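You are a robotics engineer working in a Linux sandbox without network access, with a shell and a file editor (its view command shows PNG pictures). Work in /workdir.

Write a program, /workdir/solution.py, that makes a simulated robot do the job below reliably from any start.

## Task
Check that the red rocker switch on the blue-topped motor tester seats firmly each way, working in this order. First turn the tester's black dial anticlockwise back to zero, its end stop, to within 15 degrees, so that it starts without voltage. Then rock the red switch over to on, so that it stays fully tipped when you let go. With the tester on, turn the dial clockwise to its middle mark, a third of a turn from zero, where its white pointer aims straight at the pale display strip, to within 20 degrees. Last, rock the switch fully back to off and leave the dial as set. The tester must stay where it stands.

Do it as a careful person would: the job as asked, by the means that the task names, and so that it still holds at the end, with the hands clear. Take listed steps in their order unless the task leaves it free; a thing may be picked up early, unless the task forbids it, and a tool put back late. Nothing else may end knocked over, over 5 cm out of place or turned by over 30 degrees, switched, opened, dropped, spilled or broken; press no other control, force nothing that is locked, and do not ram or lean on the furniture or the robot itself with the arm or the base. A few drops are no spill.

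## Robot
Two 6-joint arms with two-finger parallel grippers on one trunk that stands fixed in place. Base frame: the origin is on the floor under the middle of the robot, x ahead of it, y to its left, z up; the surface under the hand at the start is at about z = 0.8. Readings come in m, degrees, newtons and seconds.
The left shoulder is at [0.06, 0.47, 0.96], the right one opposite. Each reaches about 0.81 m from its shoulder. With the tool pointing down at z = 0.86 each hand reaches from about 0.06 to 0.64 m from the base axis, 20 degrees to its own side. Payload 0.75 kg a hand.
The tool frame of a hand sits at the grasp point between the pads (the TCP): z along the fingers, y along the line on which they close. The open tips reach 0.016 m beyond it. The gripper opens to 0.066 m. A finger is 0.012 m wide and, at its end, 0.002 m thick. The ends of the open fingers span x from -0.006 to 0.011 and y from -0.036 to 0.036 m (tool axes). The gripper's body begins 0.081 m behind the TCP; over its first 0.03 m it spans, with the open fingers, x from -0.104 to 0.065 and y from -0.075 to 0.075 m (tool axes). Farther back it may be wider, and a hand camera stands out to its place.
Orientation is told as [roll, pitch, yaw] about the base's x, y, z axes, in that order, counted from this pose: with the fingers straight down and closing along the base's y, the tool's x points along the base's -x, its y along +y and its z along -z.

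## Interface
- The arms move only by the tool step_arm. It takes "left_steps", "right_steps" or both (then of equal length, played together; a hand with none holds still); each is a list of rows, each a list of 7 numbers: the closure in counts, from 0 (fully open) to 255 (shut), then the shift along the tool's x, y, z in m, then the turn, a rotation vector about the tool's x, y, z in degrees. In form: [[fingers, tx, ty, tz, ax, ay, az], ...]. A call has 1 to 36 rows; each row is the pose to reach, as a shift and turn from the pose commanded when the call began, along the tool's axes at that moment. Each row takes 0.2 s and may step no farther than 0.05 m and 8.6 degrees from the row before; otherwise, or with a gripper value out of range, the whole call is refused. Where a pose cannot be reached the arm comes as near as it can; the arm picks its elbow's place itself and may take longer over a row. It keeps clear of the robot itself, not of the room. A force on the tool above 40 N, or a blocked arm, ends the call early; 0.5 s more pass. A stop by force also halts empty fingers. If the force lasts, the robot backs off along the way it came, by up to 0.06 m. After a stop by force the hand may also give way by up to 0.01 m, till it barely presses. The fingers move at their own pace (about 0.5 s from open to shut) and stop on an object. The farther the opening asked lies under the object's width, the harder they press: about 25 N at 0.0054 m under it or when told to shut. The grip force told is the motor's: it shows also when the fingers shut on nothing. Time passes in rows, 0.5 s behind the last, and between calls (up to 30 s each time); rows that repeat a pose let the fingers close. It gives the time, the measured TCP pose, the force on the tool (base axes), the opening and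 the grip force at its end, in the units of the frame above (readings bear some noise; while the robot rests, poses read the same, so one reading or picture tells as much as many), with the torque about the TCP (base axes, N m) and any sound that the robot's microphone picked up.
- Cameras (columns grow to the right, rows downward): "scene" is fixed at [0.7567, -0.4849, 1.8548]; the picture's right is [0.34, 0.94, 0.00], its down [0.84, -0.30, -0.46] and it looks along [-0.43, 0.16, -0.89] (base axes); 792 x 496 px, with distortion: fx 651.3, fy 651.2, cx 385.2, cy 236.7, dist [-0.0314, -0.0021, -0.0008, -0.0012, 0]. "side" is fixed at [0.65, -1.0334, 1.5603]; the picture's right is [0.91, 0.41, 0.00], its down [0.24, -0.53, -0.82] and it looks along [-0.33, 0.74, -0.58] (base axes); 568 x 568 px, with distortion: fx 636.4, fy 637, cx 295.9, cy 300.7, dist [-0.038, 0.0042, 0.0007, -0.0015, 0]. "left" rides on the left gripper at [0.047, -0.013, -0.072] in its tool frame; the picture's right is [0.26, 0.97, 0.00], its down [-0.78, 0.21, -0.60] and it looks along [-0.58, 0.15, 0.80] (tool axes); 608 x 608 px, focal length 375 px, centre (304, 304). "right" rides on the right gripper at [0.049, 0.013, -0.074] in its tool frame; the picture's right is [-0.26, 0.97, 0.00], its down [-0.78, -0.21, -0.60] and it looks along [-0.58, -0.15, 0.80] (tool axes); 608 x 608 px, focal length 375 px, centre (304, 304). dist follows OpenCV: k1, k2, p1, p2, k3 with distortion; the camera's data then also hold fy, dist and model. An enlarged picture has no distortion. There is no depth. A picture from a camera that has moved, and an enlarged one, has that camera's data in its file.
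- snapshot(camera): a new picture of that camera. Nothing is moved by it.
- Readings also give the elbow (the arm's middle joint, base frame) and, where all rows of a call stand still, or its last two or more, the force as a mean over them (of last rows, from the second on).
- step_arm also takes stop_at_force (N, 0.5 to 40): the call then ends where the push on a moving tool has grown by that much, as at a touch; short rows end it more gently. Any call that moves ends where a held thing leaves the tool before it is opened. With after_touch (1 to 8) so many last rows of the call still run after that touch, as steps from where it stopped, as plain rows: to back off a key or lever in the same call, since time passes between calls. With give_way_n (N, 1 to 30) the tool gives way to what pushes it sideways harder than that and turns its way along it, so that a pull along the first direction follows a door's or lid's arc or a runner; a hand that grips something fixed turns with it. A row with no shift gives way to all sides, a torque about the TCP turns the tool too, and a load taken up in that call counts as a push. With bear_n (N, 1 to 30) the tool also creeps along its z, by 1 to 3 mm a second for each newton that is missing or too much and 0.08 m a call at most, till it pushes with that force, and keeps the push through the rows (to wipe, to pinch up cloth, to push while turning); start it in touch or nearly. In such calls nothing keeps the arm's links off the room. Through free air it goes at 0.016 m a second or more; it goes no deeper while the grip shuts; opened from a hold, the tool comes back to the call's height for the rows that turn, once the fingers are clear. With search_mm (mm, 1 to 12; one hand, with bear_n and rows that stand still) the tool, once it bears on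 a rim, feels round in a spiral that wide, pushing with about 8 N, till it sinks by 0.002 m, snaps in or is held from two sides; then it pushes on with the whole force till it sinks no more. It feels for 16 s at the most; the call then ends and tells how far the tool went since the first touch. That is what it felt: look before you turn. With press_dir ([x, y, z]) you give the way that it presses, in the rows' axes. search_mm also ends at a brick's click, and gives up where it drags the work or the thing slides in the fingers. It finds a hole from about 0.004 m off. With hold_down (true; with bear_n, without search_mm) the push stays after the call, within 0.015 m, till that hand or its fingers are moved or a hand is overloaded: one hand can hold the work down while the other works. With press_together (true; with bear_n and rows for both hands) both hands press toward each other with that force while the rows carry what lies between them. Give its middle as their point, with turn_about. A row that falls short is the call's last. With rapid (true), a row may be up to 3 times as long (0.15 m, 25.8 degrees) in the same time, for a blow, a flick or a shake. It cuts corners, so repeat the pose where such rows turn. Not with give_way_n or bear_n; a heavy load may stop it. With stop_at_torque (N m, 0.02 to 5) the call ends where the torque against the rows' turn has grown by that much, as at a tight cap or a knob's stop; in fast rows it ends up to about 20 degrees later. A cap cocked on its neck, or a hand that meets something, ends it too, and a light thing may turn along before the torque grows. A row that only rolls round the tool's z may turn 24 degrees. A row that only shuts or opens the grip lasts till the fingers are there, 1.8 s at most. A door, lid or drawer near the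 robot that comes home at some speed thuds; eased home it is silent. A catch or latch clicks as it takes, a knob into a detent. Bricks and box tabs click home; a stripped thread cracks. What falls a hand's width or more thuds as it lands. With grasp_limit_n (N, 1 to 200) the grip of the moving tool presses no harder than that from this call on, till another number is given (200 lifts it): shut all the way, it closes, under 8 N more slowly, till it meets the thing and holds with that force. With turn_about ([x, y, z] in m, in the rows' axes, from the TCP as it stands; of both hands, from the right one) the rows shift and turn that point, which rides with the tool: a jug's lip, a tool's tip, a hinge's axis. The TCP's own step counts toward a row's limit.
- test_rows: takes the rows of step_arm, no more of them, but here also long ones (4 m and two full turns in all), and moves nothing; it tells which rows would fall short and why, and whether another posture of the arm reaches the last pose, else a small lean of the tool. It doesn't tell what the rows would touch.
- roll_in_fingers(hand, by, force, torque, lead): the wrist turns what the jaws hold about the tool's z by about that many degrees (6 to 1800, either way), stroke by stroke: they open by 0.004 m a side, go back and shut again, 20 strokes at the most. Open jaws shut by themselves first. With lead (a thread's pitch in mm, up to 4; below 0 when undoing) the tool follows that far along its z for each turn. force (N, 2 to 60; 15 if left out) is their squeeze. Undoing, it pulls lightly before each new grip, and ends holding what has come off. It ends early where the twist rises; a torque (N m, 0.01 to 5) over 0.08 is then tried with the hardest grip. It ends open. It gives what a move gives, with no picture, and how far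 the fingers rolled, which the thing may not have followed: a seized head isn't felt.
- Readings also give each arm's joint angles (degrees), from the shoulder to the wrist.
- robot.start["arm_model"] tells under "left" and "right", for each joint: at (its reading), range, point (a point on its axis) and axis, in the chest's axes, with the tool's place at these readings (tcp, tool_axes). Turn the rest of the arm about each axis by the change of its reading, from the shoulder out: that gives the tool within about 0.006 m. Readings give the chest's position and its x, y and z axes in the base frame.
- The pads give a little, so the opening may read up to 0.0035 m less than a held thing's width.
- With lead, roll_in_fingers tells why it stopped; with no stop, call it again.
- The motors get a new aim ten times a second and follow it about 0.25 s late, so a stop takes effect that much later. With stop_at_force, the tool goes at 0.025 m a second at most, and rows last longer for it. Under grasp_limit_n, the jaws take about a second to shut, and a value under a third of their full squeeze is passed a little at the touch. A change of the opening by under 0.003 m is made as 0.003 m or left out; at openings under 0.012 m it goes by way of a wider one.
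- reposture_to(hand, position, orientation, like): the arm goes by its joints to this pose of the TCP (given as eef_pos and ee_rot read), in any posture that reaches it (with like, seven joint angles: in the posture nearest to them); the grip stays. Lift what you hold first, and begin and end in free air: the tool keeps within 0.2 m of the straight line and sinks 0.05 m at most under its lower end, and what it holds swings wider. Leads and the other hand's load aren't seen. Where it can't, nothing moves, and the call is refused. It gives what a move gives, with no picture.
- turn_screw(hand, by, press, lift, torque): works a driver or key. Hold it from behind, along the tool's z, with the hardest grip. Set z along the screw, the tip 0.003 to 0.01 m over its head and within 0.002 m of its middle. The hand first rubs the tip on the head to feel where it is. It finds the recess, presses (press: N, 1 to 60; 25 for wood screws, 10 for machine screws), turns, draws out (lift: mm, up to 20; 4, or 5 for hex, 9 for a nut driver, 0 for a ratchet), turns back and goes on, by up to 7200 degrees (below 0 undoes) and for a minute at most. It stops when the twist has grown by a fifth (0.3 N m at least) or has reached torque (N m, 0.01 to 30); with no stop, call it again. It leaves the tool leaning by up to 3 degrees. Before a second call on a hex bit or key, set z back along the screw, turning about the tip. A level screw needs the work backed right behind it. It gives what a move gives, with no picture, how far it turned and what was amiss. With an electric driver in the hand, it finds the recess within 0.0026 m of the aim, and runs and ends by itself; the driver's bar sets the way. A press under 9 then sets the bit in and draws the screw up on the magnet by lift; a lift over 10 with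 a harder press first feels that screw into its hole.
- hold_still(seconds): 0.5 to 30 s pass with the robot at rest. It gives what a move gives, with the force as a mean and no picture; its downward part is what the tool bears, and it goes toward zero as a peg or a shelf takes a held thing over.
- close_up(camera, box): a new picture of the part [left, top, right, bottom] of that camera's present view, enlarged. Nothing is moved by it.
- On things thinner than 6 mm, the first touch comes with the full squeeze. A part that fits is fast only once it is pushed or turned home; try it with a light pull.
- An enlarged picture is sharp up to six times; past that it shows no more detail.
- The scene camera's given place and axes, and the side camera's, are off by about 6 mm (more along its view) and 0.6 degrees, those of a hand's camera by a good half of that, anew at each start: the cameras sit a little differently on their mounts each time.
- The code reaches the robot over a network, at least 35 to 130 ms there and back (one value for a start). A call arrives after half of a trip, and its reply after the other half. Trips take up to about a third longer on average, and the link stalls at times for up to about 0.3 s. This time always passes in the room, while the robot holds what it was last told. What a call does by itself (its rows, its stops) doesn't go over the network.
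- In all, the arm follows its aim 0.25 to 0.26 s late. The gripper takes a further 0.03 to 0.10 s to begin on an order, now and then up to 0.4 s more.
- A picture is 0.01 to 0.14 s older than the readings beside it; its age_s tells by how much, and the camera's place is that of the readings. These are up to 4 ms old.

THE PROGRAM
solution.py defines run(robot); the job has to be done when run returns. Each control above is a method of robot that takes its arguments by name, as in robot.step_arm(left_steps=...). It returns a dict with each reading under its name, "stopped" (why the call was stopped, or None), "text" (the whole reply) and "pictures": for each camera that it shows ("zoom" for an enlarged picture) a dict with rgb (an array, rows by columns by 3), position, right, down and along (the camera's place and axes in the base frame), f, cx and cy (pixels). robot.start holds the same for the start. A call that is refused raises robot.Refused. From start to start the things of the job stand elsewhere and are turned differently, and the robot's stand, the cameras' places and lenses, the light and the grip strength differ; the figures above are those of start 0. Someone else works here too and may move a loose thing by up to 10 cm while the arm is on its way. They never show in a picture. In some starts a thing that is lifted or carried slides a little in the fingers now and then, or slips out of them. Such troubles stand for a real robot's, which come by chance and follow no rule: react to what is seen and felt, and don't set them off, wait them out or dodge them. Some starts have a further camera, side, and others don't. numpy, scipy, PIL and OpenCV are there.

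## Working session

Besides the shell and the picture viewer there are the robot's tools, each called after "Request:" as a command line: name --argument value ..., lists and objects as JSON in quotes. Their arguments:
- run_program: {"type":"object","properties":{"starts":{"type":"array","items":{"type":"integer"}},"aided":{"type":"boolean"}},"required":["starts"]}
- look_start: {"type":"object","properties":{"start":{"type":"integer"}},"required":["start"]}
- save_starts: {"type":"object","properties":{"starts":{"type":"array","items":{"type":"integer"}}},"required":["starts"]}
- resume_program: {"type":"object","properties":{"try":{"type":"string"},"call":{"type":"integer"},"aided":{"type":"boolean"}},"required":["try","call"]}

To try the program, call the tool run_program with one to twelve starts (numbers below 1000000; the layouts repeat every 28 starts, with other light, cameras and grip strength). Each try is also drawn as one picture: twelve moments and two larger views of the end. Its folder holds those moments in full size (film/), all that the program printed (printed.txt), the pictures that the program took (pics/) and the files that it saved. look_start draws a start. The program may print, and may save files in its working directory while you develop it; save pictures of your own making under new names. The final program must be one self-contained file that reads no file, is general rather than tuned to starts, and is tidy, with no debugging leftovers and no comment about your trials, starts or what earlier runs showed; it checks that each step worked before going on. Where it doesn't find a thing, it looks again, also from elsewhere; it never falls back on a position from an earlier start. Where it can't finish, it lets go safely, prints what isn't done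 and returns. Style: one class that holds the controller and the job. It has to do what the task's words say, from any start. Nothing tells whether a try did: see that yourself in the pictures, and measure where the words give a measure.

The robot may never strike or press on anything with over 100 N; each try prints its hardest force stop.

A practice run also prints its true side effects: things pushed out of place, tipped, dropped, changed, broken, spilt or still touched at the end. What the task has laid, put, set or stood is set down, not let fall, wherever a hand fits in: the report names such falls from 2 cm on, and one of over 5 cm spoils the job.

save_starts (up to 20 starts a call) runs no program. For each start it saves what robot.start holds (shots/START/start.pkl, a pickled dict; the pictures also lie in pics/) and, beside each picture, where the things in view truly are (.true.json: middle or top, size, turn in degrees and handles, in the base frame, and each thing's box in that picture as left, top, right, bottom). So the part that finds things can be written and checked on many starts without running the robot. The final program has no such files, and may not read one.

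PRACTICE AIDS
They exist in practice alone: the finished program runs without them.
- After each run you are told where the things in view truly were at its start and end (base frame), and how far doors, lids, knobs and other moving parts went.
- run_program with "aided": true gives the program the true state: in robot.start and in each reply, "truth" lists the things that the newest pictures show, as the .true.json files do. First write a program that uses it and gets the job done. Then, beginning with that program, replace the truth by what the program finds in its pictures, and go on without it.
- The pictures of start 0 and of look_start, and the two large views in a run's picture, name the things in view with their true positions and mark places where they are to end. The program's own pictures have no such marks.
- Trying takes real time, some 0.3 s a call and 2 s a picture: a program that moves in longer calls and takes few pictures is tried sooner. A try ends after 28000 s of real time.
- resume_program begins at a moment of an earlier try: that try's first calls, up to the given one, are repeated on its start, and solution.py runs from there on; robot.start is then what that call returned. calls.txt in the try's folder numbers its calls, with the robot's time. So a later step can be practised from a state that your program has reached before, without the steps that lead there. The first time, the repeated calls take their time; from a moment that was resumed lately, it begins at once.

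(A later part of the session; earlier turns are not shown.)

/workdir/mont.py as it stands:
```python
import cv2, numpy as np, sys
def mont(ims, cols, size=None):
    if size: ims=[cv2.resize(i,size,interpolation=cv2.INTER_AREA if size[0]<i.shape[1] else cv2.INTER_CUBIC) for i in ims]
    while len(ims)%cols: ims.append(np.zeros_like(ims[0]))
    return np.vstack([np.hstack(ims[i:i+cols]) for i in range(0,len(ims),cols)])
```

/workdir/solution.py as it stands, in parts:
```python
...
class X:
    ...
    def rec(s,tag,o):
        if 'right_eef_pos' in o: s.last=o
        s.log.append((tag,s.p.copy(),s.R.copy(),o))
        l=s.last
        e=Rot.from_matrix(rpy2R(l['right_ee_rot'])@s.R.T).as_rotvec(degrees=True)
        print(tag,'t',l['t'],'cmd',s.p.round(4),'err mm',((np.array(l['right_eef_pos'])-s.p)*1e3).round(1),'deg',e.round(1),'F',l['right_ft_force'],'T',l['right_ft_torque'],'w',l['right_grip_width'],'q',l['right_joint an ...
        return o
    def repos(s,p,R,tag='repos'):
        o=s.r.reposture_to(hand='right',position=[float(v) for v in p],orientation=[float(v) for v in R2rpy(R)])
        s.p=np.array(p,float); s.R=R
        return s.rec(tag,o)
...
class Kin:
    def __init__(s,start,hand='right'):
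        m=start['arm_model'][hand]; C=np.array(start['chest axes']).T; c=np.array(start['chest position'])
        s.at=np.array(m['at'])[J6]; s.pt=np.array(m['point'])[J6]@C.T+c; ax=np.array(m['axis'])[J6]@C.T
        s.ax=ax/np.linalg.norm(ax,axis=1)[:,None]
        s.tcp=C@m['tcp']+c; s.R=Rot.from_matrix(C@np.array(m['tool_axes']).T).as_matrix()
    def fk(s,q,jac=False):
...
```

```bash
cd /workdir; cat model.py | tr '\n' ' '; cat > core.py <<'E'
"""Checks the rocker switch of the motor tester: dial to zero, switch on, dial to 6, switch off."""
import cv2
import numpy as np
from scipy.ndimage import map_coordinates
from scipy.optimize import least_squares
from scipy.spatial.transform import Rotation

# The tester, in its plate frame (mm): origin on the dial's axis in the blue top,
# x along the print, y toward the display strip, z up.
GLYPHS = [  # character, middle x, middle y, width, height, stroke
    ("0", -24.2, -14.0, 6.4, 9.3, 1.7), ("3", -24.2, 14.0, 6.6, 9.3, 1.7),
    ("6", 0.0, 28.2, 6.5, 9.4, 1.7), ("9", 24.2, 14.0, 6.4, 9.3, 1.7),
    ("1", 21.3, -14.2, 2.9, 6.3, 1.2), ("2", 26.6, -14.1, 4.4, 6.4, 1.2),
    ("M", 49.6, -15.7, 6.2, 6.4, 0.9), ("O", 56.9, -15.7, 6.2, 6.6, 0.9),
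    ("T", 63.1, -15.7, 5.2, 6.2, 0.9), ("O", 69.1, -15.7, 6.3, 6.6, 0.9),
    ("R", 76.0, -15.8, 5.3, 6.3, 0.9),
    ("M", -68.2, -31.3, 7.5, 7.3, 1.0), ("A", -60.4, -31.3, 7.3, 7.3, 1.0),
    ("I", -55.5, -31.3, 1.1, 7.3, 1.0), ("N", -50.0, -31.3, 6.3, 7.3, 1.0),
    ("S", -42.8, -31.3, 6.1, 7.7, 1.0),
    ("V", -13.3, -31.3, 6.6, 7.3, 1.0), ("O", -6.0, -31.4, 7.0, 7.7, 1.0),
    ("L", 1.1, -31.4, 4.9, 7.3, 1.0), ("T", 6.1, -31.4, 5.9, 7.3, 1.0),
    ("S", 12.7, -31.4, 6.0, 7.7, 1.0),
]
STRIP = (-68.8, 41.4, 56.0, 63.6)  # left, bottom, right, top
SHEET = (-90, -50, 100, 80)        # the area drawn of the plate
PLATE_HEIGHT = 0.052               # m over the bench
BENCH_Z = 0.8
KNOB_TOP = 18.0
ROCKER_PIVOT = np.array([-56.0, -3.5, 0.0])

# The gripper, in the tool frame (mm). Outline edges of each finger's end, with y
# counted outward from its pad; the first set is the finger farther from the camera.
FINGER_EDGES = np.array([
    [[[10.3, 6, 4.3], [7.6, 2.5, 15.8]], [[6.5, .4, 18.3], [0, .4, 18.3]], [[-3.6, .4, 15.8], [-6.4, .4, 2.3]]],
    [[[10.6, 6, 4.3], [7.8, 2.5, 15.8]], [[6.5, .4, 18.3], [0, .4, 18.3]], [[-3.3, .4, 15.8], [-4.4, .4, 2.3]]],
])
TIP_MIDDLE = np.array([2.3, 0, 17.5])
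TIP_CORNER = np.array([7.5, 0, 17.5])  # lowest point of the leaning fingers
TOOL_DOWN = np.diag([-1.0, 1.0, -1.0])
JOINTS = [0, 1, 3, 4, 5, 6]  # the readings' entries that are real joints
MIN_BEND = 42                # degrees kept in the elbow, where the arm is well behaved


class Trouble(Exception):
    """A step cannot go on as planned."""


def turn(axes, angles):
    return Rotation.from_euler(axes, angles, degrees=True).as_matrix()


def place(frame, points):
    """Base coordinates (m) of points given in mm in a frame (origin, axes)."""
    return frame[0] + 1e-3 * np.asarray(points) @ frame[1].T


def project(cam, points):
    d = points - cam["position"]
    depth = np.maximum(d @ cam["along"], 1e-3)
    x, y = d @ cam["right"] / depth, d @ cam["down"] / depth
    if cam.get("dist") is not None:
        k1, k2, p1, p2, k3 = cam["dist"]
        r = np.minimum(x * x + y * y, 1.5)
        s = 1 + r * (k1 + r * (k2 + r * k3))
        x, y = (x * s + 2 * p1 * x * y + p2 * (r + 2 * x * x),
                y * s + 2 * p2 * x * y + p1 * (r + 2 * y * y))
    return np.stack([cam["cx"] + cam["f"] * x, cam["cy"] + cam.get("fy", cam["f"]) * y], -1) - 0.5


def sample(image, pixels, order=1):
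    return map_coordinates(image, [pixels[..., 1], pixels[..., 0]], order=order, mode="nearest")


def flatten(cam, image, frame, area, res):
    """The picture as seen square on a frame's xy plane, and where the picture covers it."""
    x, y = np.meshgrid(np.arange(area[0], area[2], res) + res / 2, np.arange(area[3], area[1], -res) - res / 2)
    uv = project(cam, place(frame, np.stack([x, y, 0 * x], -1))).astype(np.float32)
    covered = ((uv >= 0) & (uv <= np.array(image.shape[1::-1]) - 1)).all(-1)
    return cv2.remap(image, uv[..., 0], uv[..., 1], cv2.INTER_LINEAR, borderMode=cv2.BORDER_REPLICATE), covered


def blur(image, sigma):
    return cv2.GaussianBlur(image, (0, 0), sigma)


def detail(image, res):
    """Print-sized detail, scaled to the local contrast."""
    band = blur(image, 0.9 / res) - blur(image, 3.5 / res)
    return band / np.sqrt(blur(band * band, 5 / res) + 25)


class TesterCheck:
    def __init__(self, robot):
        self.robot = robot
        self.state = robot.start
        self.sheet = self.draw_plate()
        self.plate = None  # the plate frame as the newest picture shows it
        self.closure = 0

    # ---------------------------------------------------------------- arm model

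    def use_hand(self, hand):
        self.hand = hand
        model = self.robot.start["arm_model"][hand]
        chest, axes = np.array(self.state["chest position"]), np.array(self.state["chest axes"])
        self.home = np.array(model["at"])[JOINTS]
        self.pivots = chest + np.array(model["point"])[JOINTS] @ axes
        self.axes = np.array(model["axis"])[JOINTS] @ axes
        self.axes /= np.linalg.norm(self.axes, axis=1, keepdims=True)
        self.home_tool = (chest + np.array(model["tcp"]) @ axes,
                          Rotation.from_matrix((np.array(model["tool_axes"]) @ axes).T).as_matrix())
        # How far each joint's aim must lead it (degrees) to move it down or up its scale.
        self.lead = np.array([[-0.1, -3.0, -0.9, -0.25, -0.4, -0.15], [0.1, -0.35, 0.6, 0.25, 0.1, 0.15]])
        self.aim = None  # the commanded pose
        self.mount = np.zeros(4)  # hand camera's error: shift (mm, tool axes) and roll (degrees)

    def tool(self):
        return np.array(self.state[f"{self.hand}_eef_pos"]), turn("xyz", self.state[f"{self.hand}_ee_rot"]) @ TOOL_DOWN

    def joints(self):
        return self.solve(self.tool(), np.array(self.state[f"{self.hand}_joint angles"])[JOINTS])

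    def forward(self, q):
        """Tool pose and Jacobian at these joint angles."""
        rot, shift, lines = np.eye(3), np.zeros(3), []
        for axis, pivot, angle in zip(self.axes, self.pivots, q - self.home):
            lines.append((rot @ axis, rot @ pivot + shift))
            step = Rotation.from_rotvec(axis * angle, degrees=True).as_matrix()
            shift, rot = shift + rot @ (pivot - step @ pivot), rot @ step
        tcp = rot @ self.home_tool[0] + shift
        return (tcp, rot @ self.home_tool[1]), np.array([np.r_[np.cross(a, tcp - p), a] for a, p in lines]).T

    def solve(self, pose, q):
        q = np.array(q, float)
        for _ in range(80):
            (tcp, rot), jac = self.forward(q)
            miss = np.r_[pose[0] - tcp, Rotation.from_matrix(pose[1] @ rot.T).as_rotvec()]
            if np.abs(miss).max() < 1e-5:
                return q
            step = np.degrees(np.linalg.solve(jac.T @ jac + 1e-6 * np.eye(6), jac.T @ miss))
            q += step * min(1, 10 / np.abs(step).max())
        raise Trouble("a pose is out of reach")

    def leaning(self, point, tip, least=22):
        """The most upright tool axes with which `tip` reaches a plate point at a good elbow bend."""
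        target = place(self.plate, point)
        shoulder, elbow, wrist = self.pivots[[1, 2, 4]]
        reach = (np.linalg.norm(elbow - shoulder) + np.linalg.norm(wrist - elbow)) * np.cos(np.radians(MIN_BEND / 2))
        hand_length = np.linalg.norm(self.home_tool[0] - wrist)
        out = (target - shoulder) @ self.plate[1]
        for lean in np.arange(least, 58, 0.5):
            rot = self.plate[1] @ turn("yz", [-lean, np.degrees(np.arctan2(out[1], out[0]))]) @ TOOL_DOWN
            if np.linalg.norm(target - rot @ (1e-3 * tip + [0, 0, hand_length]) - shoulder) < reach:
                return rot
        raise Trouble("the tester is out of reach")

    def pose_for(self, point, tip, rot):
        return place(self.plate, point) - 1e-3 * rot @ tip, rot

    # ------------------------------------------------------------------- motion

    def take(self, reply):
        self.state = reply
        if reply["stopped"]:
            self.aim = None
            raise Trouble(f"the arm stopped: {reply['stopped']}")

    def travel(self, pose):
        """Goes through free air to a pose; this also fixes the commanded pose."""
        like = np.insert(self.solve(pose, self.joints()), 2, 0)
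        angles = Rotation.from_matrix(pose[1] @ TOOL_DOWN).as_euler("xyz", degrees=True)
        self.take(self.robot.reposture_to(hand=self.hand, position=pose[0].tolist(),
                                          orientation=angles.tolist(), like=like.tolist()))
        self.aim = pose

    def play(self, aims, **options):
        """Sends one row for each set of joint aims."""
        poses = [self.forward(q)[0] for q in aims]
        start, rot = self.aim
        rows = [[self.closure, *((p - start) @ rot).tolist(),
                 *Rotation.from_matrix(rot.T @ r).as_rotvec(degrees=True).tolist()] for p, r in poses]
        self.aim = poses[-1]
        self.take(self.robot.step_arm(**{f"{self.hand}_steps": rows}, **options))

    def drive(self, goal, pace=0.015):
        """Moves the joints to `goal`, leading each by its friction, and leaves them without strain."""
        q = self.joints()
        moves = np.abs(goal - q) > 0.06
        side = (goal > q).astype(int)
        slack = self.lead.mean(0)
        lead = np.where(moves, self.lead[side, range(6)], slack)
        distance = np.linalg.norm(self.forward(goal)[0][0] - self.tool()[0])
        count = int(min(30, max(distance / pace, np.abs(goal - q).max() / 4)) + 1)
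        self.play([*np.linspace(q + lead, goal + lead, count + 1), goal + lead, goal + lead, goal + slack])
        short = np.clip(goal - self.joints(), -0.6, 0.6)
        self.lead[side, range(6)] += 0.6 * short * moves

    def settle(self, pose, within=1.2, tries=6):
        """Brings the read pose to `pose`; gives what is left (mm)."""
        goal = self.solve(pose, self.joints())
        for _ in range(tries):
            self.drive(goal)
            left = 1e3 * np.linalg.norm(self.tool()[0] - pose[0])
            if left < within:
                break
        return left

    # ------------------------------------------------------------------- vision

    @staticmethod
    def draw_plate():
        """The plate's print at 0.1 mm a pixel."""
        def pixel(x, y):
            return round(10 * (x - SHEET[0])), round(10 * (SHEET[3] - y))

        sheet = np.zeros(pixel(SHEET[2], SHEET[1])[::-1], np.uint8)
        for char, x, y, width, height, stroke in GLYPHS:
            glyph = cv2.putText(np.zeros((200, 200), np.uint8), char, (30, 170), cv2.FONT_HERSHEY_SIMPLEX, 6, 255)
            rows, cols = ((v - (v.min() + v.max()) / 2) / max(np.ptp(v), 1) for v in np.nonzero(glyph))
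            for row, col in zip(rows, cols):
                cv2.circle(sheet, pixel(x + col * (width - stroke), y - row * (height - stroke)), round(5 * stroke), 255, -1)
        cv2.rectangle(sheet, pixel(*STRIP[:2]), pixel(*STRIP[2:]), 200, -1)
        return sheet.astype(np.float32)

    def sheet_at(self, res):
        return cv2.resize(self.sheet, None, fx=0.1 / res, fy=0.1 / res, interpolation=cv2.INTER_AREA)

    def search_plate(self, cam, guess, reach, turns, scales=(0,), res=1.0):
        """Best match of the whole print within `reach` mm of a guessed frame."""
        red = cam["rgb"][..., 0].astype(np.float32)
        model = detail(self.sheet_at(res), res)
        area = np.add(SHEET, [-reach, -reach, reach, reach])
        best, found = -np.inf, None
        for angle in turns:
            for scale in scales:
                frame = guess[0] + scale * (cam["position"] - guess[0]), guess[1] @ turn("z", angle)
                flat, covered = flatten(cam, red, frame, area, res)
                _, score, _, (col, row) = cv2.minMaxLoc(cv2.matchTemplate(detail(flat, res) * covered, model, cv2.TM_CCORR))
                if score > best:
                    best, found = score, (place(frame, [col * res - reach, reach - row * res, 0]), frame[1])
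        return found

    def match_marks(self, cam, frame, reach, res=0.25):
        """Plate points, their pixels and weights, for each mark found within `reach` mm."""
        def peak(a):
            return (a[0] - a[2]) / (2 * (a[0] - 2 * a[1] + a[2]) - 1e-9)

        flat, covered = flatten(cam, cam["rgb"][..., 0].astype(np.float32), frame, SHEET, res)
        model, n = blur(self.sheet_at(res), 0.4 / res), round(reach / res)
        marks = [(x, y, max(w / 2 + 1.5, 4.5), h / 2 + 1.2) for _, x, y, w, h, _ in GLYPHS]
        marks += [(x, y, 5, 5) for x in STRIP[::2] for y in STRIP[1::2]]
        found = []
        for x, y, w, h in marks:
            c0, c1, r0, r1 = (round(v / res) for v in (x - w - SHEET[0], x + w - SHEET[0], SHEET[3] - y - h, SHEET[3] - y + h))
            scores = cv2.matchTemplate(flat[r0 - n:r1 + n, c0 - n:c1 + n], model[r0:r1, c0:c1], cv2.TM_CCOEFF_NORMED)
            _, score, _, (col, row) = cv2.minMaxLoc(scores)
            if covered[r0:r1, c0:c1].all() and score > 0.6 and 0 < row < 2 * n and 0 < col < 2 * n:
                dx, dy = col - n + peak(scores[row, col - 1:col + 2]), row - n + peak(scores[row - 1:row + 2, col])
                pixel = project(cam, place(frame, [x + dx * res, y - dy * res, 0]))
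                found.append([x, y, 0, *pixel, min(1, (score - 0.45) / 0.35)])
        return np.split(np.reshape(found, (-1, 6)), [3, 5], axis=1)

    def fit_plate(self, cam, guess, doubt, reaches=(5, 3, 1.5, 1.5)):
        """Fits the plate frame to the marks; `doubt` is the guess's spread (3 mm, 3 degrees).

        Gives the frame and the number of marks that agree with it."""
        def moved(v):
            return guess[0] + 1e-3 * v[:3], Rotation.from_rotvec(v[3:], degrees=True).as_matrix() @ guess[1]

        def misses(v):
            return project(cam, place(moved(v), points)) - pixels

        v = np.zeros(6)
        for reach in reaches:
            points, pixels, quality = self.match_marks(cam, moved(v), reach)
            if len(points) < 4:
                return guess, 0
            weight = quality
            for spread in (3 * reach, 1.5 * reach, 1, 1):
                v = least_squares(lambda v: np.r_[(weight * misses(v) / 0.6).ravel(), v / doubt], v).x
                weight = quality / np.hypot(1, np.linalg.norm(misses(v), axis=1, keepdims=True) / spread) ** 2
        return moved(v), int((np.linalg.norm(misses(v), axis=1) < 1.5).sum())

    def mounted(self, cam, mount):
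        """The hand camera's data, corrected by a mount error."""
        roll = Rotation.from_rotvec(cam["along"] * mount[3], degrees=True).as_matrix()
        return {**cam, "position": cam["position"] + 1e-3 * self.tool()[1] @ mount[:3],
                "right": roll @ cam["right"], "down": roll @ cam["down"]}

    def calibrate_camera(self, cam):
        """Finds the hand camera's mount error from the open fingers' outlines; tells if they fit."""
        tool, grey = self.tool(), blur(cam["rgb"].mean(2, dtype=np.float32), 1.0)
        near = np.sign((cam["position"] - tool[0]) @ tool[1][:, 1])
        points, normals = [], []
        for side, edges in zip((-near, near), FINGER_EDGES):
            for edge in (edges + [0, 500 * self.state[f"{self.hand}_grip_width"], 0]) * [1, side, 1]:
                dx, dy = np.diff(project(cam, place(tool, edge)), axis=0)[0]
                points.extend(np.linspace(*edge, 8))
                normals.extend([side * np.array([-dy, dx]) / np.hypot(dx, dy)] * 8)
        points, normals = np.array(points), np.array(normals)

        def outline(mount):
            return project(self.mounted(cam, mount), place(tool, points))

        shifts = np.stack(np.meshgrid(*[np.arange(-12, 12.1, 0.8)] * 3), -1).reshape(-1, 3)
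        pixels, tone = project(cam, place(tool, points - shifts[:, None])), np.sqrt(grey)
        contrast = sample(tone, pixels + 3 * normals) - sample(tone, pixels - 3 * normals)
        mount = np.r_[shifts[np.minimum(contrast, 5).mean(1).argmax()], 0]
        for reach in (6, 3):
            across = outline(mount) + np.arange(-reach, reach, 0.2)[:, None, None] * normals
            rise = np.gradient(sample(grey, across, order=3), 0.2, axis=0)
            edge, clear = across[rise.argmax(0), range(len(points))], rise.max(0) > 3
            fit = least_squares(lambda m: np.r_[((outline(m) - edge) * normals).sum(1) * clear, m / [20, 20, 20, 1]],
                                mount, loss="soft_l1", f_scale=0.5)
            mount = fit.x
        good = (clear & (np.abs(fit.fun[:-4]) < 1)).reshape(6, -1).mean(1).min() > 0.6
        if good:
            self.mount = mount
        return good

    def picture(self):
        return self.mounted(self.robot.snapshot(camera=self.hand)["pictures"][self.hand], self.mount)

    def look(self, doubt=(3, 3, 3, 0.7, 0.7, 0.7)):
        """Takes a hand camera picture and updates the plate frame from it."""
        cam = self.picture()
        frame, marks = self.fit_plate(cam, self.plate, doubt)
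        if marks < 7:
            raise Trouble("the hand camera does not find the tester's print")
        self.plate = frame
        return cam
E
cat > dbg.py <<'E'


import pickle as _pk
np.set_printoptions(suppress=True,linewidth=200,precision=1)
class Rec:
    def __init__(s,r): s.r=r; s.start=r.start; s.Refused=r.Refused; s.log=[]; s.job=None
    def __getattr__(s,n):
        def f(**kw):
            o=getattr(s.r,n)(**kw)
            j=s.job
            s.log.append(dict(call=n,kw=kw,o=o,plate=j.plate,mount=getattr(j,'mount',None),state={k:v for k,v in j.state.items() if k!='pictures'},tag=getattr(j,'tag','')))
            return o
        return f
    def save(s): _pk.dump((s.start,s.log),open('log.pkl','wb'))
def truth(o,name):
    for t in o.get('truth',[]):
        if t['name']==name: return t
def local(j,tip): return 1e3*(place(j.tool(),tip)-j.plate[0])@j.plate[1]
def show(j,tag,tip=TIP_MIDDLE):
    s=j.state;h=j.hand
    print(f'{tag:9s} t {s["t"]:.0f} tip',local(j,tip),'F',np.array(s[h+'_ft_force']),'T',s[h+'_ft_torque'],'w',s[h+'_grip_width'],s[h+'_grip_force'],'q',j.joints(),{k:v for k,v in s.items() if 'sound' in k or 'hear' in k})
E
cat > e3.py <<'E'
def run(robot):
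    r=Rec(robot); j=TesterCheck(r); r.job=j
    try: body(j,r)
    finally: r.save()
def body(j,r):
    j.use_hand('right'); print('cal',j.calibrate_camera(r.start['pictures']['right']),j.mount)
    D=np.array(truth(r.start,'volts dial')['pivot']); j.plate=(D,turn('z',-90))
    rot=j.leaning([0,0,9],TIP_MIDDLE)
    j.travel(j.pose_for([0,0,20],TIP_MIDDLE+[0,0,90],rot))
    cam=j.picture(); j.plate=j.search_plate(cam,j.plate,35,(-4,0,4),(-.15,-.1,-.05,0,.05,.1,.15)); j.plate,n=j.fit_plate(cam,j.plate,(30,30,30,5,5,5)); print(n,j.plate[0]-D)
    rot=j.leaning([0,0,9],TIP_MIDDLE)
    rs=j.leaning([-56,3.5,7],TIP_CORNER)
    for pt,tip,R in [([0,0,50],TIP_MIDDLE,rot),([0,0,35],TIP_MIDDLE,rot),([0,0,30],TIP_MIDDLE,rot),([0,3,30],TIP_MIDDLE,rot),([0,0,33],TIP_MIDDLE,rot),([0,0,50],TIP_MIDDLE,rot),
                     ([-56,3.5,50],TIP_CORNER,rs),([-56,3.5,35],TIP_CORNER,rs),([-56,-10,35],TIP_CORNER,rs),([-56,-10,50],TIP_CORNER,rs),([0,0,50],TIP_MIDDLE,rot)]:
        pose=j.pose_for(pt,tip,R); goal=j.solve(pose,j.joints()); out=[]
        for k in range(4):
            j.drive(goal); out.append(f'{local(j,tip)-pt} {np.linalg.norm(j.state["right_ft_force"]):.0f}N')
        j.state=r.hold_still(seconds=2); out.append(f'hold {local(j,tip)-pt}')
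        j.look(); print(pt,*out,'seen',local(j,tip)-pt)
    with np.printoptions(precision=2): print(j.lead)
E
cat core.py dbg.py e3.py > solution.py
```

```text
GLYPHS=[ ('6', 0.0, 28.2, 6.5, 9.4, 1.7), ('3', -24.2, 14.0, 6.6, 9.3, 1.7), ('9', 24.2, 14.0, 6.4, 9.3, 1.7), ('0', -24.2, -14.0, 6.4, 9.3, 1.7), ('1', 21.3, -14.2, 2.9, 6.3, 1.2), ('2', 26.6, -14.1, 4.4, 6.4, 1.2), ('M', 49.6, -15.7, 6.2, 6.4, 0.9), ('O', 56.9, -15.7, 6.2, 6.6, 0.9), ('T', 63.1, -15.7, 5.2, 6.2, 0.9), ('O', 69.1, -15.7, 6.3, 6.6, 0.9), ('R', 76.0, -15.8, 5.3, 6.3, 0.9), ('M', -68.2, -31.3, 7.5, 7.3, 1.0), ('A', -60.4, -31.3, 7.3, 7.3, 1.0), ('I', -55.5, -31.3, 1.1, 7.3, 1.0), ('N', -50.0, -31.3, 6.3, 7.3, 1.0), ('S', -42.8, -31.3, 6.1, 7.7, 1.0), ('V', -13.3, -31.3, 6.6, 7.3, 1.0), ('O', -6.0, -31.4, 7.0, 7.7, 1.0), ('L', 1.1, -31.4, 4.9, 7.3, 1.0), ('T', 6.1, -31.4, 5.9, 7.3, 1.0), ('S', 12.7, -31.4, 6.0, 7.7, 1.0), ] STRIP=(-68.8, 41.4, 56.0, 63.6) 
```

Request:
run_program --starts '[7]' --aided true

```text
start 7: the program crashed; ended at 68 s after 44 calls; force stops 0; side effects: none; picture: runs/006_start7/film.png
truly, at the start (base frame, m): volts dial middle [0.608, -0.065, 0.861], turned to 60.0 degrees (shut 0.0, open 240.0); tester power switch middle [0.604, -0.009, 0.855], turned to -12.0 degrees (shut -12.0, open 12.0); left bench drawer middle [0.41, -0.059, 0.691], slid to 0.0 (shut 0.0, open 0.33); motor tester middle [0.63, -0.07, 0.829], turned -90.0 degrees; motor lead plug middle [0.599, -0.375, 0.806], turned 90.0 degrees
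truly, at the end (base frame, m): volts dial middle [0.608, -0.065, 0.861], turned to 60.0 degrees (shut 0.0, open 240.0); tester power switch middle [0.604, -0.009, 0.855], turned to -12.0 degrees (shut -12.0, open 12.0); motor tester middle [0.63, -0.07, 0.829], turned -90.0 degrees; motor tester cord middle [0.748, 0.082, 0.808]; motor tester plug middle [0.853, 0.1, 0.878], turned -90.0 degrees; plotter mains plug middle [0.912, 0.0, 0.937], turned -90.0 degrees; left bench drawer middle [0.41, -0.059, 0.691], slid to 0.0 (shut 0.0, open 0.33); motor lead plug middle [0.599, -0.375, 0.806], turned 90.0 degrees; motor lead middle [0.718, -0.396, 0.803]
truly, parts that move: volts dial turns from 0 (shut) to 240 (open) degrees: 60 at the start, 60 to 60 on the way, 60 at the end; tester power switch turns from -12 (shut) to 12 (open) degrees: -12 at the start, -12 to -12 on the way, -12 at the end; left bench drawer slides from 0 (shut) to 330 (open) mm: 0 at the start, 0 to 0 on the way, 0 at the end; motor pulley turns from 0 (shut) to 360 (open) degrees: -0 at the start, -0 to -0 on the way, -0 at the end
cal True [-0.1  1.4  4.6  0.4]
25 [ 0.  0. -0.]
[0, 0, 50] [-0.9 -1.1 -0.1] 3N [ 1.7 -1.9 -5.1] 14N [0.1 0.4 0.1] 2N [ 0.7 -1.7 -3.9] 10N hold [ 0.2 -0.6 -1.8] seen [ 1.8  0.6 -1.7]
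[0, 0, 35] [ 0.5  1.8 -0.9] 5N [-1.   0.5 -1.6] 19N [ 0.1 -1.  -1.9] 13N [-1.   0.3  0.5] 22N hold [-0.7  0.2  0.2] seen [-1.2  0.1  0.2]
[0, 0, 30] [-0.2 -0.6  1.9] 8N [ 0.9 -1.2 -2.3] 8N [ 0.8 -1.3 -1.6] 7N [ 0.5 -0.2  0.9] 2N hold [ 0.6 -0.1  1.2] seen [ 0.6 -0.3  1.4]
[0, 3, 30] [-0.2  1.1 -0.5] 21N [ 1.2 -0.5 -0.5] 8N [-0.3  1.   3.5] 8N [ 1.1  0.1 -1.1] 1N hold [ 0.8  0.2 -0.7] seen [ 0.8 -0.  -0.7]
[0, 0, 33] [-0.5  0.7 -0.6] 9N [ 0.3 -0.2  0.1] 17N [ 0.3 -0.1  0.4] 8N [ 0.2 -0.3 -2.3] 16N hold [ 0.3 -0.4 -2.4] seen [ 0.4 -0.3 -2.4]
[0, 0, 50] [-0.1 -1.2 -0.5] 3N [-0.5  0.6  0.2] 12N [0.1 0.2 0.9] 17N [-0.1 -0.5 -0.9] 23N hold [ 0.  -0.6 -1. ] seen [ 0.2 -0.2 -1. ]
Traceback (most recent call last):
  File "solution.py", line 355, in run
    try: body(j,r)
         ~~~~^^^^^
  File "solution.py", line 371, in body
    j.look(); print(pt,*out,'seen',local(j,tip)-pt)
    ~~~~~~^^
  File "solution.py", line 329, in look
    raise Trouble("the hand camera does not find the tester's print")
<run_path>.Trouble: the hand camera does not find the tester's print
```

```bash
cd /workdir; cat > ld.py <<'E'
import pickle,sys,importlib.util,os
import numpy as np, cv2
from mont import mont
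exec(open(os.environ.get('CORE','core.py')).read()); exec(open('dbg.py').read())
class Fake:
    Refused=Exception
    def __init__(s,st): s.start=st
def load(d):
    st,log=pickle.load(open(d+'/log.pkl','rb')); j=TesterCheck(Fake(st)); j.use_hand('right'); return st,log,j
def pics(log,cam='right'): return [e for e in log if cam in e['o'].get('pictures',{})]
def at(j,e):
    j.state=e['state']; j.mount=e['mount']; j.plate=e['plate']; return j.mounted(e['o']['pictures'][j.hand],j.mount)
def aims(j,log):
    aim=None
    for e in log:
        if e['call']=='reposture_to': aim=(np.array(e['kw']['position']),turn('xyz',e['kw']['orientation'])@TOOL_DOWN)
        if e['call']=='step_arm':
            j.state=e['state']; q0=j.joints(); rows=np.array(e['kw'][j.hand+'_steps'])
            P=[(aim[0]+aim[1]@r[1:4],aim[1]@Rotation.from_rotvec(r[4:],degrees=True).as_matrix()) for r in rows]; aim=P[-1]
            j.state=e['o']; e['q0']=q0; e['q1']=j.joints(); e['aims']=np.array([j.solve(p,q0) for p in P])
E
python3 - <<'E'
from ld import *
st,log,j=load('runs/006_start7'); aims(j,log)
np.set_printoptions(precision=2)
for e in log:
    if e['call']=='step_arm': s=[0,1,2,4]; print('q',e['q1'][s],'dq',(e['q1']-e['q0'])[s],'lead',(e['aims'][-2]-e['q1'])[s],'rest',(e['aims'][-1]-e['q1'])[s], round(np.linalg.norm(e['o']['right_ft_force'])))
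P=pics(log); cv2.imwrite('view/a.png',mont([P[k]['o']['pictures']['right']['rgb'][:420,:,::-1] for k in (0,3,-1)],3))
E
```

```text
q [36.14 47.73 49.6  47.71] dq [ -0.53  14.59 -18.95   2.56] lead [-0.18 -0.5  -0.51 -0.41] rest [-0.08 -1.83  0.24 -0.66] 3
q [36.06 47.53 50.83 46.99] dq [-0.07 -0.2   1.22 -0.72] lead [-0.16 -2.95 -0.24 -0.19] rest [-0.03 -1.67 -0.87 -0.1 ] 14
q [36.08 47.63 49.89 47.23] dq [ 0.02  0.1  -0.94  0.24] lead [-0.06 -1.76 -0.56 -0.24] rest [-0.06 -1.75 -0.11 -0.27] 2
q [36.06 47.52 50.68 46.94] dq [-0.02 -0.1   0.8  -0.29] lead [-0.03 -1.65 -0.45  0.01] rest [-0.03 -1.65 -0.87  0.01] 10
q [36.2  48.62 51.11 45.  ] dq [ 0.17  1.    0.92 -2.13] lead [ 0.19 -0.79  0.35 -0.38] rest [ 0.06 -2.05  0.11 -0.36] 5
q [36.35 48.63 51.23 44.87] dq [ 0.15  0.01  0.12 -0.13] lead [ 0.1  -3.33  0.52 -0.31] rest [-0.06 -2.17  0.13 -0.26] 19
q [36.34 48.27 51.88 44.78] dq [-0.01 -0.36  0.65 -0.09] lead [-0.07 -3.18  0.08 -0.16] rest [-0.07 -1.91 -0.41 -0.16] 13
q [36.34 48.25 51.67 44.52] dq [-0.   -0.02 -0.21 -0.27] lead [-0.06 -1.89 -0.69  0.15] rest [-0.06 -1.89 -0.29  0.11] 22
q [36.31 48.24 52.26 44.24] dq [-0.02  0.06  0.38 -0.14] lead [-0.2  -0.43  0.16 -0.47] rest [-0.07 -1.7  -0.27 -0.31] 8
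q [36.34 48.36 52.72 43.96] dq [ 0.03  0.13  0.46 -0.28] lead [-0.11 -0.43 -0.74 -0.28] rest [-0.11 -1.76 -0.74 -0.08] 8
q [36.26 48.34 52.63 44.08] dq [-0.08 -0.02 -0.09  0.11] lead [-0.19 -0.36 -1.06  0.02] rest [-0.03 -1.71 -0.65 -0.15] 7
q [36.25 48.33 52.23 44.28] dq [-0.01 -0.01 -0.39  0.2 ] lead [-0.02 -0.28 -0.91 -0.35] rest [-0.02 -1.67 -0.38 -0.35] 2
q [36.02 49.41 50.59 44.64] dq [-0.22  1.09 -1.6   0.31] lead [-0.14 -0.56 -0.63  0.08] rest [ 0.01 -1.98 -0.09 -0.09] 21
q [35.98 49.1  51.01 44.94] dq [-0.03 -0.31  0.41  0.3 ] lead [ 0.06 -3.1   0.04 -0.17] rest [ 0.06 -1.74 -0.42 -0.37] 8
q [36.   49.12 50.42 45.02] dq [ 0.02  0.02 -0.59  0.07] lead [ 0.18 -0.4  -0.29 -0.64] rest [ 0.04 -1.73  0.13 -0.51] 8
q [36.01 49.15 51.11 44.59] dq [ 0.    0.03  0.7  -0.43] lead [ 0.05 -0.39 -0.15 -0.39] rest [ 0.05 -1.74 -0.43 -0.17] 1
q [36.23 48.58 51.58 44.47] dq [ 0.22 -0.6   0.61 -0.23] lead [ 0.15 -3.31  0.13 -0.31] rest [-0.01 -1.95 -0.09 -0.13] 9
q [36.22 48.28 51.98 44.48] dq [-0.02 -0.3   0.4   0.01] lead [ 0.01 -3.12 -0.17  0.04] rest [ 0.01 -1.7  -0.43 -0.1 ] 17
q [36.25 48.29 51.9  44.55] dq [ 0.03  0.01 -0.07  0.06] lead [-0.02 -0.29 -0.62  0.05] rest [-0.02 -1.67 -0.42 -0.13] 8
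q [36.27 48.63 51.66 44.75] dq [ 0.02  0.34 -0.24  0.2 ] lead [-0.04 -0.56 -0.47 -0.31] rest [-0.04 -1.98 -0.23 -0.31] 16
q [36.19 47.53 50.15 47.27] dq [-0.08 -0.99 -1.78  2.77] lead [-0.14 -3.08 -0.69 -0.05] rest [ 0.01 -1.73 -0.48 -0.25] 3
q [36.22 47.75 49.71 47.19] dq [ 0.03  0.22 -0.44 -0.08] lead [-0.02 -0.61 -0.36 -0.36] rest [-0.02 -1.93 -0.1  -0.19] 12
q [36.19 47.76 49.45 47.74] dq [-0.03  0.   -0.26  0.55] lead [ 0.01 -3.26  0.43 -0.74] rest [ 0.01 -1.98  0.24 -0.74] 17
q [36.21 47.61 50.12 47.11] dq [ 0.02 -0.15  0.67 -0.63] lead [-0.01 -3.19  0.07 -0.28] rest [-0.01 -1.87 -0.28 -0.11] 23
q [39.73 49.93 51.36 30.34] dq [  3.52   2.28   1.34 -16.92] lead [ 0.06 -0.45 -0.22 -0.5 ] rest [-0.1  -1.77 -0.52 -0.36] 5
q [39.57 49.99 51.21 30.34] dq [-0.16  0.06 -0.15  0.  ] lead [-0.08 -0.45 -0.66 -0.61] rest [ 0.04 -1.8  -0.48 -0.41] 2
q [39.64 50.04 50.54 30.35] dq [ 0.07  0.06 -0.67  0.01] lead [ 0.09 -1.84 -0.11 -0.74] rest [-0.01 -1.84  0.14 -0.48] 15
q [39.63 49.92 51.34 29.87] dq [-0.01 -0.12  0.81 -0.49] lead [-0.   -1.72 -0.42 -0.37] rest [-0.   -1.72 -0.53 -0.06] 12
```

View /workdir/view/a.png

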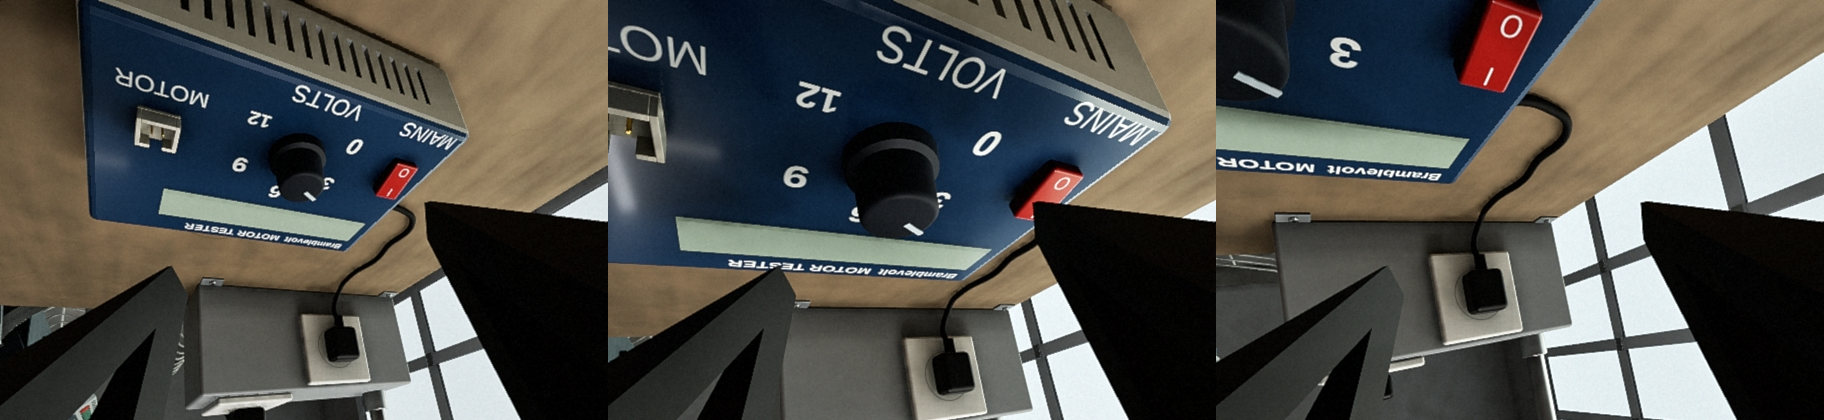

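```bash
cd /workdir; cat > e4.py <<'E'
def run(robot):
    r=Rec(robot); j=TesterCheck(r); r.job=j
    try: body(j,r)
    finally: r.save()
def body(j,r):
    j.use_hand('right')
    D=np.array(truth(r.start,'volts dial')['pivot']); j.plate=(D,turn('z',-90))
    rot=j.leaning([0,0,9],TIP_MIDDLE)
    j.travel(j.pose_for([0,0,20],TIP_MIDDLE+[0,0,90],rot))
    pose=j.pose_for([0,0,20],TIP_MIDDLE+[0,0,30],rot); j.settle(pose,tries=2)
    np.set_printoptions(precision=2)
    q0=j.joints(); p0=j.tool()[0]
    def pr(tag): print(tag,j.joints()-q0,(j.tool()[0]-p0)*1e3,np.array(j.state['right_ft_force']).round(),j.state['right_ft_torque'])
    for k in range(7): j.take(r.step_arm(right_steps=[[0]*7])); pr('z1 ')
    for k in range(5): j.take(r.step_arm(right_steps=[[0]*7]*10)); pr('z10')
    for k in range(4): j.take(r.hold_still(seconds=0.5)); pr('hld')
    for k in range(3): j.take(r.step_arm(left_steps=[[0]*7])); pr('lft')
    for k in range(6): j.take(r.step_arm(right_steps=[[0,0,0,0,0,0,(-1)**k*20]])); pr('rol')
    for k in range(5): j.travel(j.aim); pr('rep')
E
cat core.py dbg.py e4.py > solution.py
```

```text
(no output)
```

Request:
run_program --starts '[7]' --aided true

```text
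start 7: the program ran to its end; ended at 38 s after 32 calls; force stops 0; side effects: none; picture: runs/007_start7/film.png
truly, at the start (base frame, m): volts dial middle [0.608, -0.065, 0.861], turned to 60.0 degrees (shut 0.0, open 240.0); tester power switch middle [0.604, -0.009, 0.855], turned to -12.0 degrees (shut -12.0, open 12.0); left bench drawer middle [0.41, -0.059, 0.691], slid to 0.0 (shut 0.0, open 0.33); motor tester middle [0.63, -0.07, 0.829], turned -90.0 degrees; motor lead plug middle [0.599, -0.375, 0.806], turned 90.0 degrees
truly, at the end (base frame, m): volts dial middle [0.608, -0.065, 0.861], turned to 60.0 degrees (shut 0.0, open 240.0); tester power switch middle [0.604, -0.009, 0.855], turned to -12.0 degrees (shut -12.0, open 12.0); motor tester middle [0.63, -0.07, 0.829], turned -90.0 degrees; motor tester cord middle [0.748, 0.082, 0.808]; left bench drawer middle [0.41, -0.059, 0.691], slid to 0.0 (shut 0.0, open 0.33); motor lead plug middle [0.599, -0.375, 0.806], turned 90.0 degrees; motor tester plug middle [0.853, 0.1, 0.878], turned -90.0 degrees; plotter mains plug middle [0.912, 0.0, 0.937], turned -90.0 degrees; motor lead middle [0.718, -0.396, 0.803]; star screwdriver middle [0.535, -0.516, 0.813], turned 0.0 degrees
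truly, parts that move: volts dial turns from 0 (shut) to 240 (open) degrees: 60 at the start, 60 to 60 on the way, 60 at the end; tester power switch turns from -12 (shut) to 12 (open) degrees: -12 at the start, -12 to -12 on the way, -12 at the end; left bench drawer slides from 0 (shut) to 330 (open) mm: 0 at the start, 0 to 0 on the way, 0 at the end; motor pulley turns from 0 (shut) to 360 (open) degrees: -0 at the start, -0 to -0 on the way, -0 at the end
0.31, 0.01]
z1  [ 0.04 -0.04  0.13 -0.18 -0.09  0.16] [-0.2 -0.1 -0.3] [10.  8.  2.] [-0.14, 0.31, -0.03]
z1  [ 0.04 -0.04  0.13 -0.18 -0.09  0.17] [-0.2 -0.1 -0.3] [9. 7. 1.] [-0.13, 0.29, 0.0]
z1  [ 0.03 -0.05  0.17 -0.17 -0.12  0.15] [-0.2 -0.2 -0.4] [9. 6. 1.] [-0.14, 0.3, 0.02]
z1  [ 0.04 -0.07  0.2  -0.18 -0.14  0.16] [-0.3 -0.2 -0.4] [ 8.  5. -0.] [-0.13, 0.29, -0.02]
z10 [ 0.05 -0.08  0.25 -0.18 -0.17  0.17] [-0.4 -0.2 -0.5] [8. 6. 0.] [-0.14, 0.27, 0.0]
z10 [ 0.04 -0.1   0.28 -0.18 -0.18  0.16] [-0.4 -0.3 -0.5] [6. 4. 0.] [-0.08, 0.2, 0.01]
z10 [ 0.04 -0.1   0.27 -0.18 -0.17  0.16] [-0.4 -0.3 -0.4] [4. 4. 0.] [-0.08, 0.18, -0.01]
z10 [ 0.04 -0.13  0.3  -0.18 -0.17  0.17] [-0.5 -0.3 -0.3] [ 4.  3. -0.] [-0.05, 0.18, 0.03]
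z10 [ 0.04 -0.13  0.29 -0.18 -0.15  0.17] [-0.5 -0.3 -0.2] [ 4.  2. -1.] [-0.04, 0.13, 0.03]
hld [ 0.04 -0.13  0.29 -0.18 -0.15  0.17] [-0.5 -0.3 -0.2] [ 4.  3. -1.] [-0.06, 0.16, -0.01]
hld [ 0.04 -0.12  0.24 -0.18 -0.12  0.16] [-0.4 -0.3 -0.1] [4. 2. 1.] [-0.07, 0.11, 0.01]
hld [ 0.04 -0.18  0.39 -0.18 -0.31  0.16] [-0.4 -0.3 -0.1] [ 2.  2. -1.] [-0.03, 0.1, 0.0]
hld [ 0.04 -0.18  0.38 -0.18 -0.3   0.16] [-0.4 -0.3  0. ] [ 2.  1. -0.] [-0.04, 0.11, 0.0]
lft [ 0.04 -0.18  0.38 -0.18 -0.3   0.16] [-0.4 -0.3  0. ] [ 3.  2. -0.] [-0.07, 0.08, 0.01]
lft [ 0.04 -0.18  0.38 -0.18 -0.3   0.16] [-0.4 -0.3  0. ] [ 3.  2. -0.] [-0.03, 0.1, 0.0]
lft [ 0.04 -0.19  0.37 -0.18 -0.28  0.16] [-0.4 -0.3  0.1] [1. 2. 0.] [-0.04, 0.08, 0.01]
rol [ 0.01 -0.23  0.47  0.21 -0.42 19.78] [-0.7  0.2  0.2] [12.  9.  2.] [-0.07, 0.24, 0.02]
rol [ 0.02 -0.21  0.42  0.15 -0.31  0.31] [-0.8  0.1  0. ] [2. 1. 1.] [0.11, -0.03, -0.06]
rol [-0.   -0.2   0.64  0.1  -0.62 19.51] [-0.6 -0.2 -1. ] [13. 10.  3.] [-0.16, 0.32, 0.0]
rol [ 0.01 -0.26  0.87  0.06 -0.61  0.62] [-1.3 -0.7 -2. ] [-1.  0. -2.] [0.12, -0.17, 0.01]
rol [-0.02 -0.23  0.78  0.22 -0.58 19.11] [-1.2 -0.5 -1.8] [-3. -2. -2.] [0.1, -0.24, -0.01]
rol [-0.01 -0.28  0.88 -0.1  -0.71  0.89] [-0.8 -1.  -1.7] [-2. -2. -2.] [0.17, -0.04, -0.02]
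rep [ 0.02 -0.27  0.83 -0.23 -0.56  0.68] [-1.  -1.1 -1.7] [-9. -6. -5.] [0.29, -0.21, -0.04]
rep [ 0.02 -0.24  0.76 -0.23 -0.52  0.68] [-0.9 -1.  -1.6] [-5. -4. -4.] [0.23, -0.12, -0.03]
rep [ 0.02 -0.25  0.74 -0.23 -0.49  0.68] [-0.9 -1.  -1.4] [-4. -3. -3.] [0.27, -0.14, -0.08]
rep [ 0.03 -0.29  0.8  -0.24 -0.62  0.69] [-0.8 -0.9 -1.2] [-3. -4. -3.] [0.23, -0.12, -0.07]
rep [ 0.02 -0.31  0.81 -0.23 -0.6   0.67] [-0.8 -1.  -1. ] [-4. -3. -3.] [0.25, -0.09, -0.06]
```

```bash
cd /workdir; cat > e5.py <<'E'
def run(robot):
    r=Rec(robot); j=TesterCheck(r); r.job=j
    try: body(j,r)
    finally: r.save()
def tr(j,r,tag,tip):
    j.tag=tag
    try: j.look(); ok=''
    except Trouble as e: ok='NOFIT'
    o=r.log[-1]['o']; d=truth(o,'volts dial'); s=truth(o,'tester power switch'); t=truth(o,'motor tester')
    st=j.state
    print(f'{tag:7s}',local(j,tip),'dial',d and d['now'],d and d['pivot'],'sw',s and s['now'],'yaw',t and t['yaw'],'w',st['right_grip_width'],st['right_grip_force'],'F',np.array(st['right_ft_force']).round(),ok,[l for l in st['text'].split('\n') if ':' not in l or 'sound' in l or 'hear' in l])
def body(j,r):
    j.use_hand('right'); print('cal',j.calibrate_camera(r.start['pictures']['right']),j.mount)
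    D=np.array(truth(r.start,'volts dial')['pivot']); j.plate=(D,turn('z',-90))
    G=np.array([0,0,13.5]); K=[0,0,14]
    rot=j.leaning(K,G)
    j.travel(j.pose_for([0,0,20],G+[0,0,90],rot))
    cam=j.picture(); j.plate=j.search_plate(cam,j.plate,35,(-4,0,4),(-.15,-.1,-.05,0,.05,.1,.15)); j.plate,n=j.fit_plate(cam,j.plate,(30,30,30,5,5,5))
    rot=j.leaning(K,G); j.closure=116
    j.settle(j.pose_for(K,G+[0,0,35],rot),2,3); tr(j,r,'hover',G)
    for a,b,lim in ((20,-20,5),(20,-20,3),(20,-20,5),(-20,20,8)):
        j.settle(j.pose_for(K,G,rot@turn('z',a))); tr(j,r,'at',G)
        q=j.solve(j.aim,j.joints())
        j.closure=255; j.play([q],grasp_limit_n=lim); j.play([q]*3); tr(j,r,'grip',G)
        q1=q+[0,0,0,0,0,b-a]
        j.play(list(np.linspace(q,q1,9))+[q1]); tr(j,r,'turned',G)
        j.closure=116; j.play([q1]); tr(j,r,'open',G)
    j.settle(j.pose_for(K,G+[0,0,50],rot),3,2); tr(j,r,'back',G)
    P=np.array([-56,3.5,8]); rs=j.leaning(P,TIP_CORNER)
    j.closure=255
    j.settle(j.pose_for(P+[0,0,15],TIP_CORNER+[0,0,45],rs),3,2); tr(j,r,'swfar',TIP_CORNER)
    j.settle(j.pose_for(P+[0,0,10],TIP_CORNER+[0,0,10],rs),2,3); tr(j,r,'swhov',TIP_CORNER)
    j.settle(j.pose_for(P+[0,0,7],TIP_CORNER,rs)); tr(j,r,'swhov2',TIP_CORNER)
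    lead=j.lead.mean(0); lead[1]=j.lead[1,1]
    for dz in (4,1,-2,-5,-8,-11,-14):
        q=j.solve(j.pose_for(P+[0,0,dz],TIP_CORNER,rs),j.joints())
        j.play([q+lead]*2); tr(j,r,f'p{dz}',TIP_CORNER)
    j.drive(j.solve(j.pose_for(P+[0,0,12],TIP_CORNER,rs),j.joints())); tr(j,r,'up',TIP_CORNER)
    j.settle(j.pose_for(P+[0,0,15],TIP_CORNER+[0,0,45],rs),3,2); tr(j,r,'swfar',TIP_CORNER)
E
cat core.py dbg.py e5.py > solution.py
```

```text
(no output)
```

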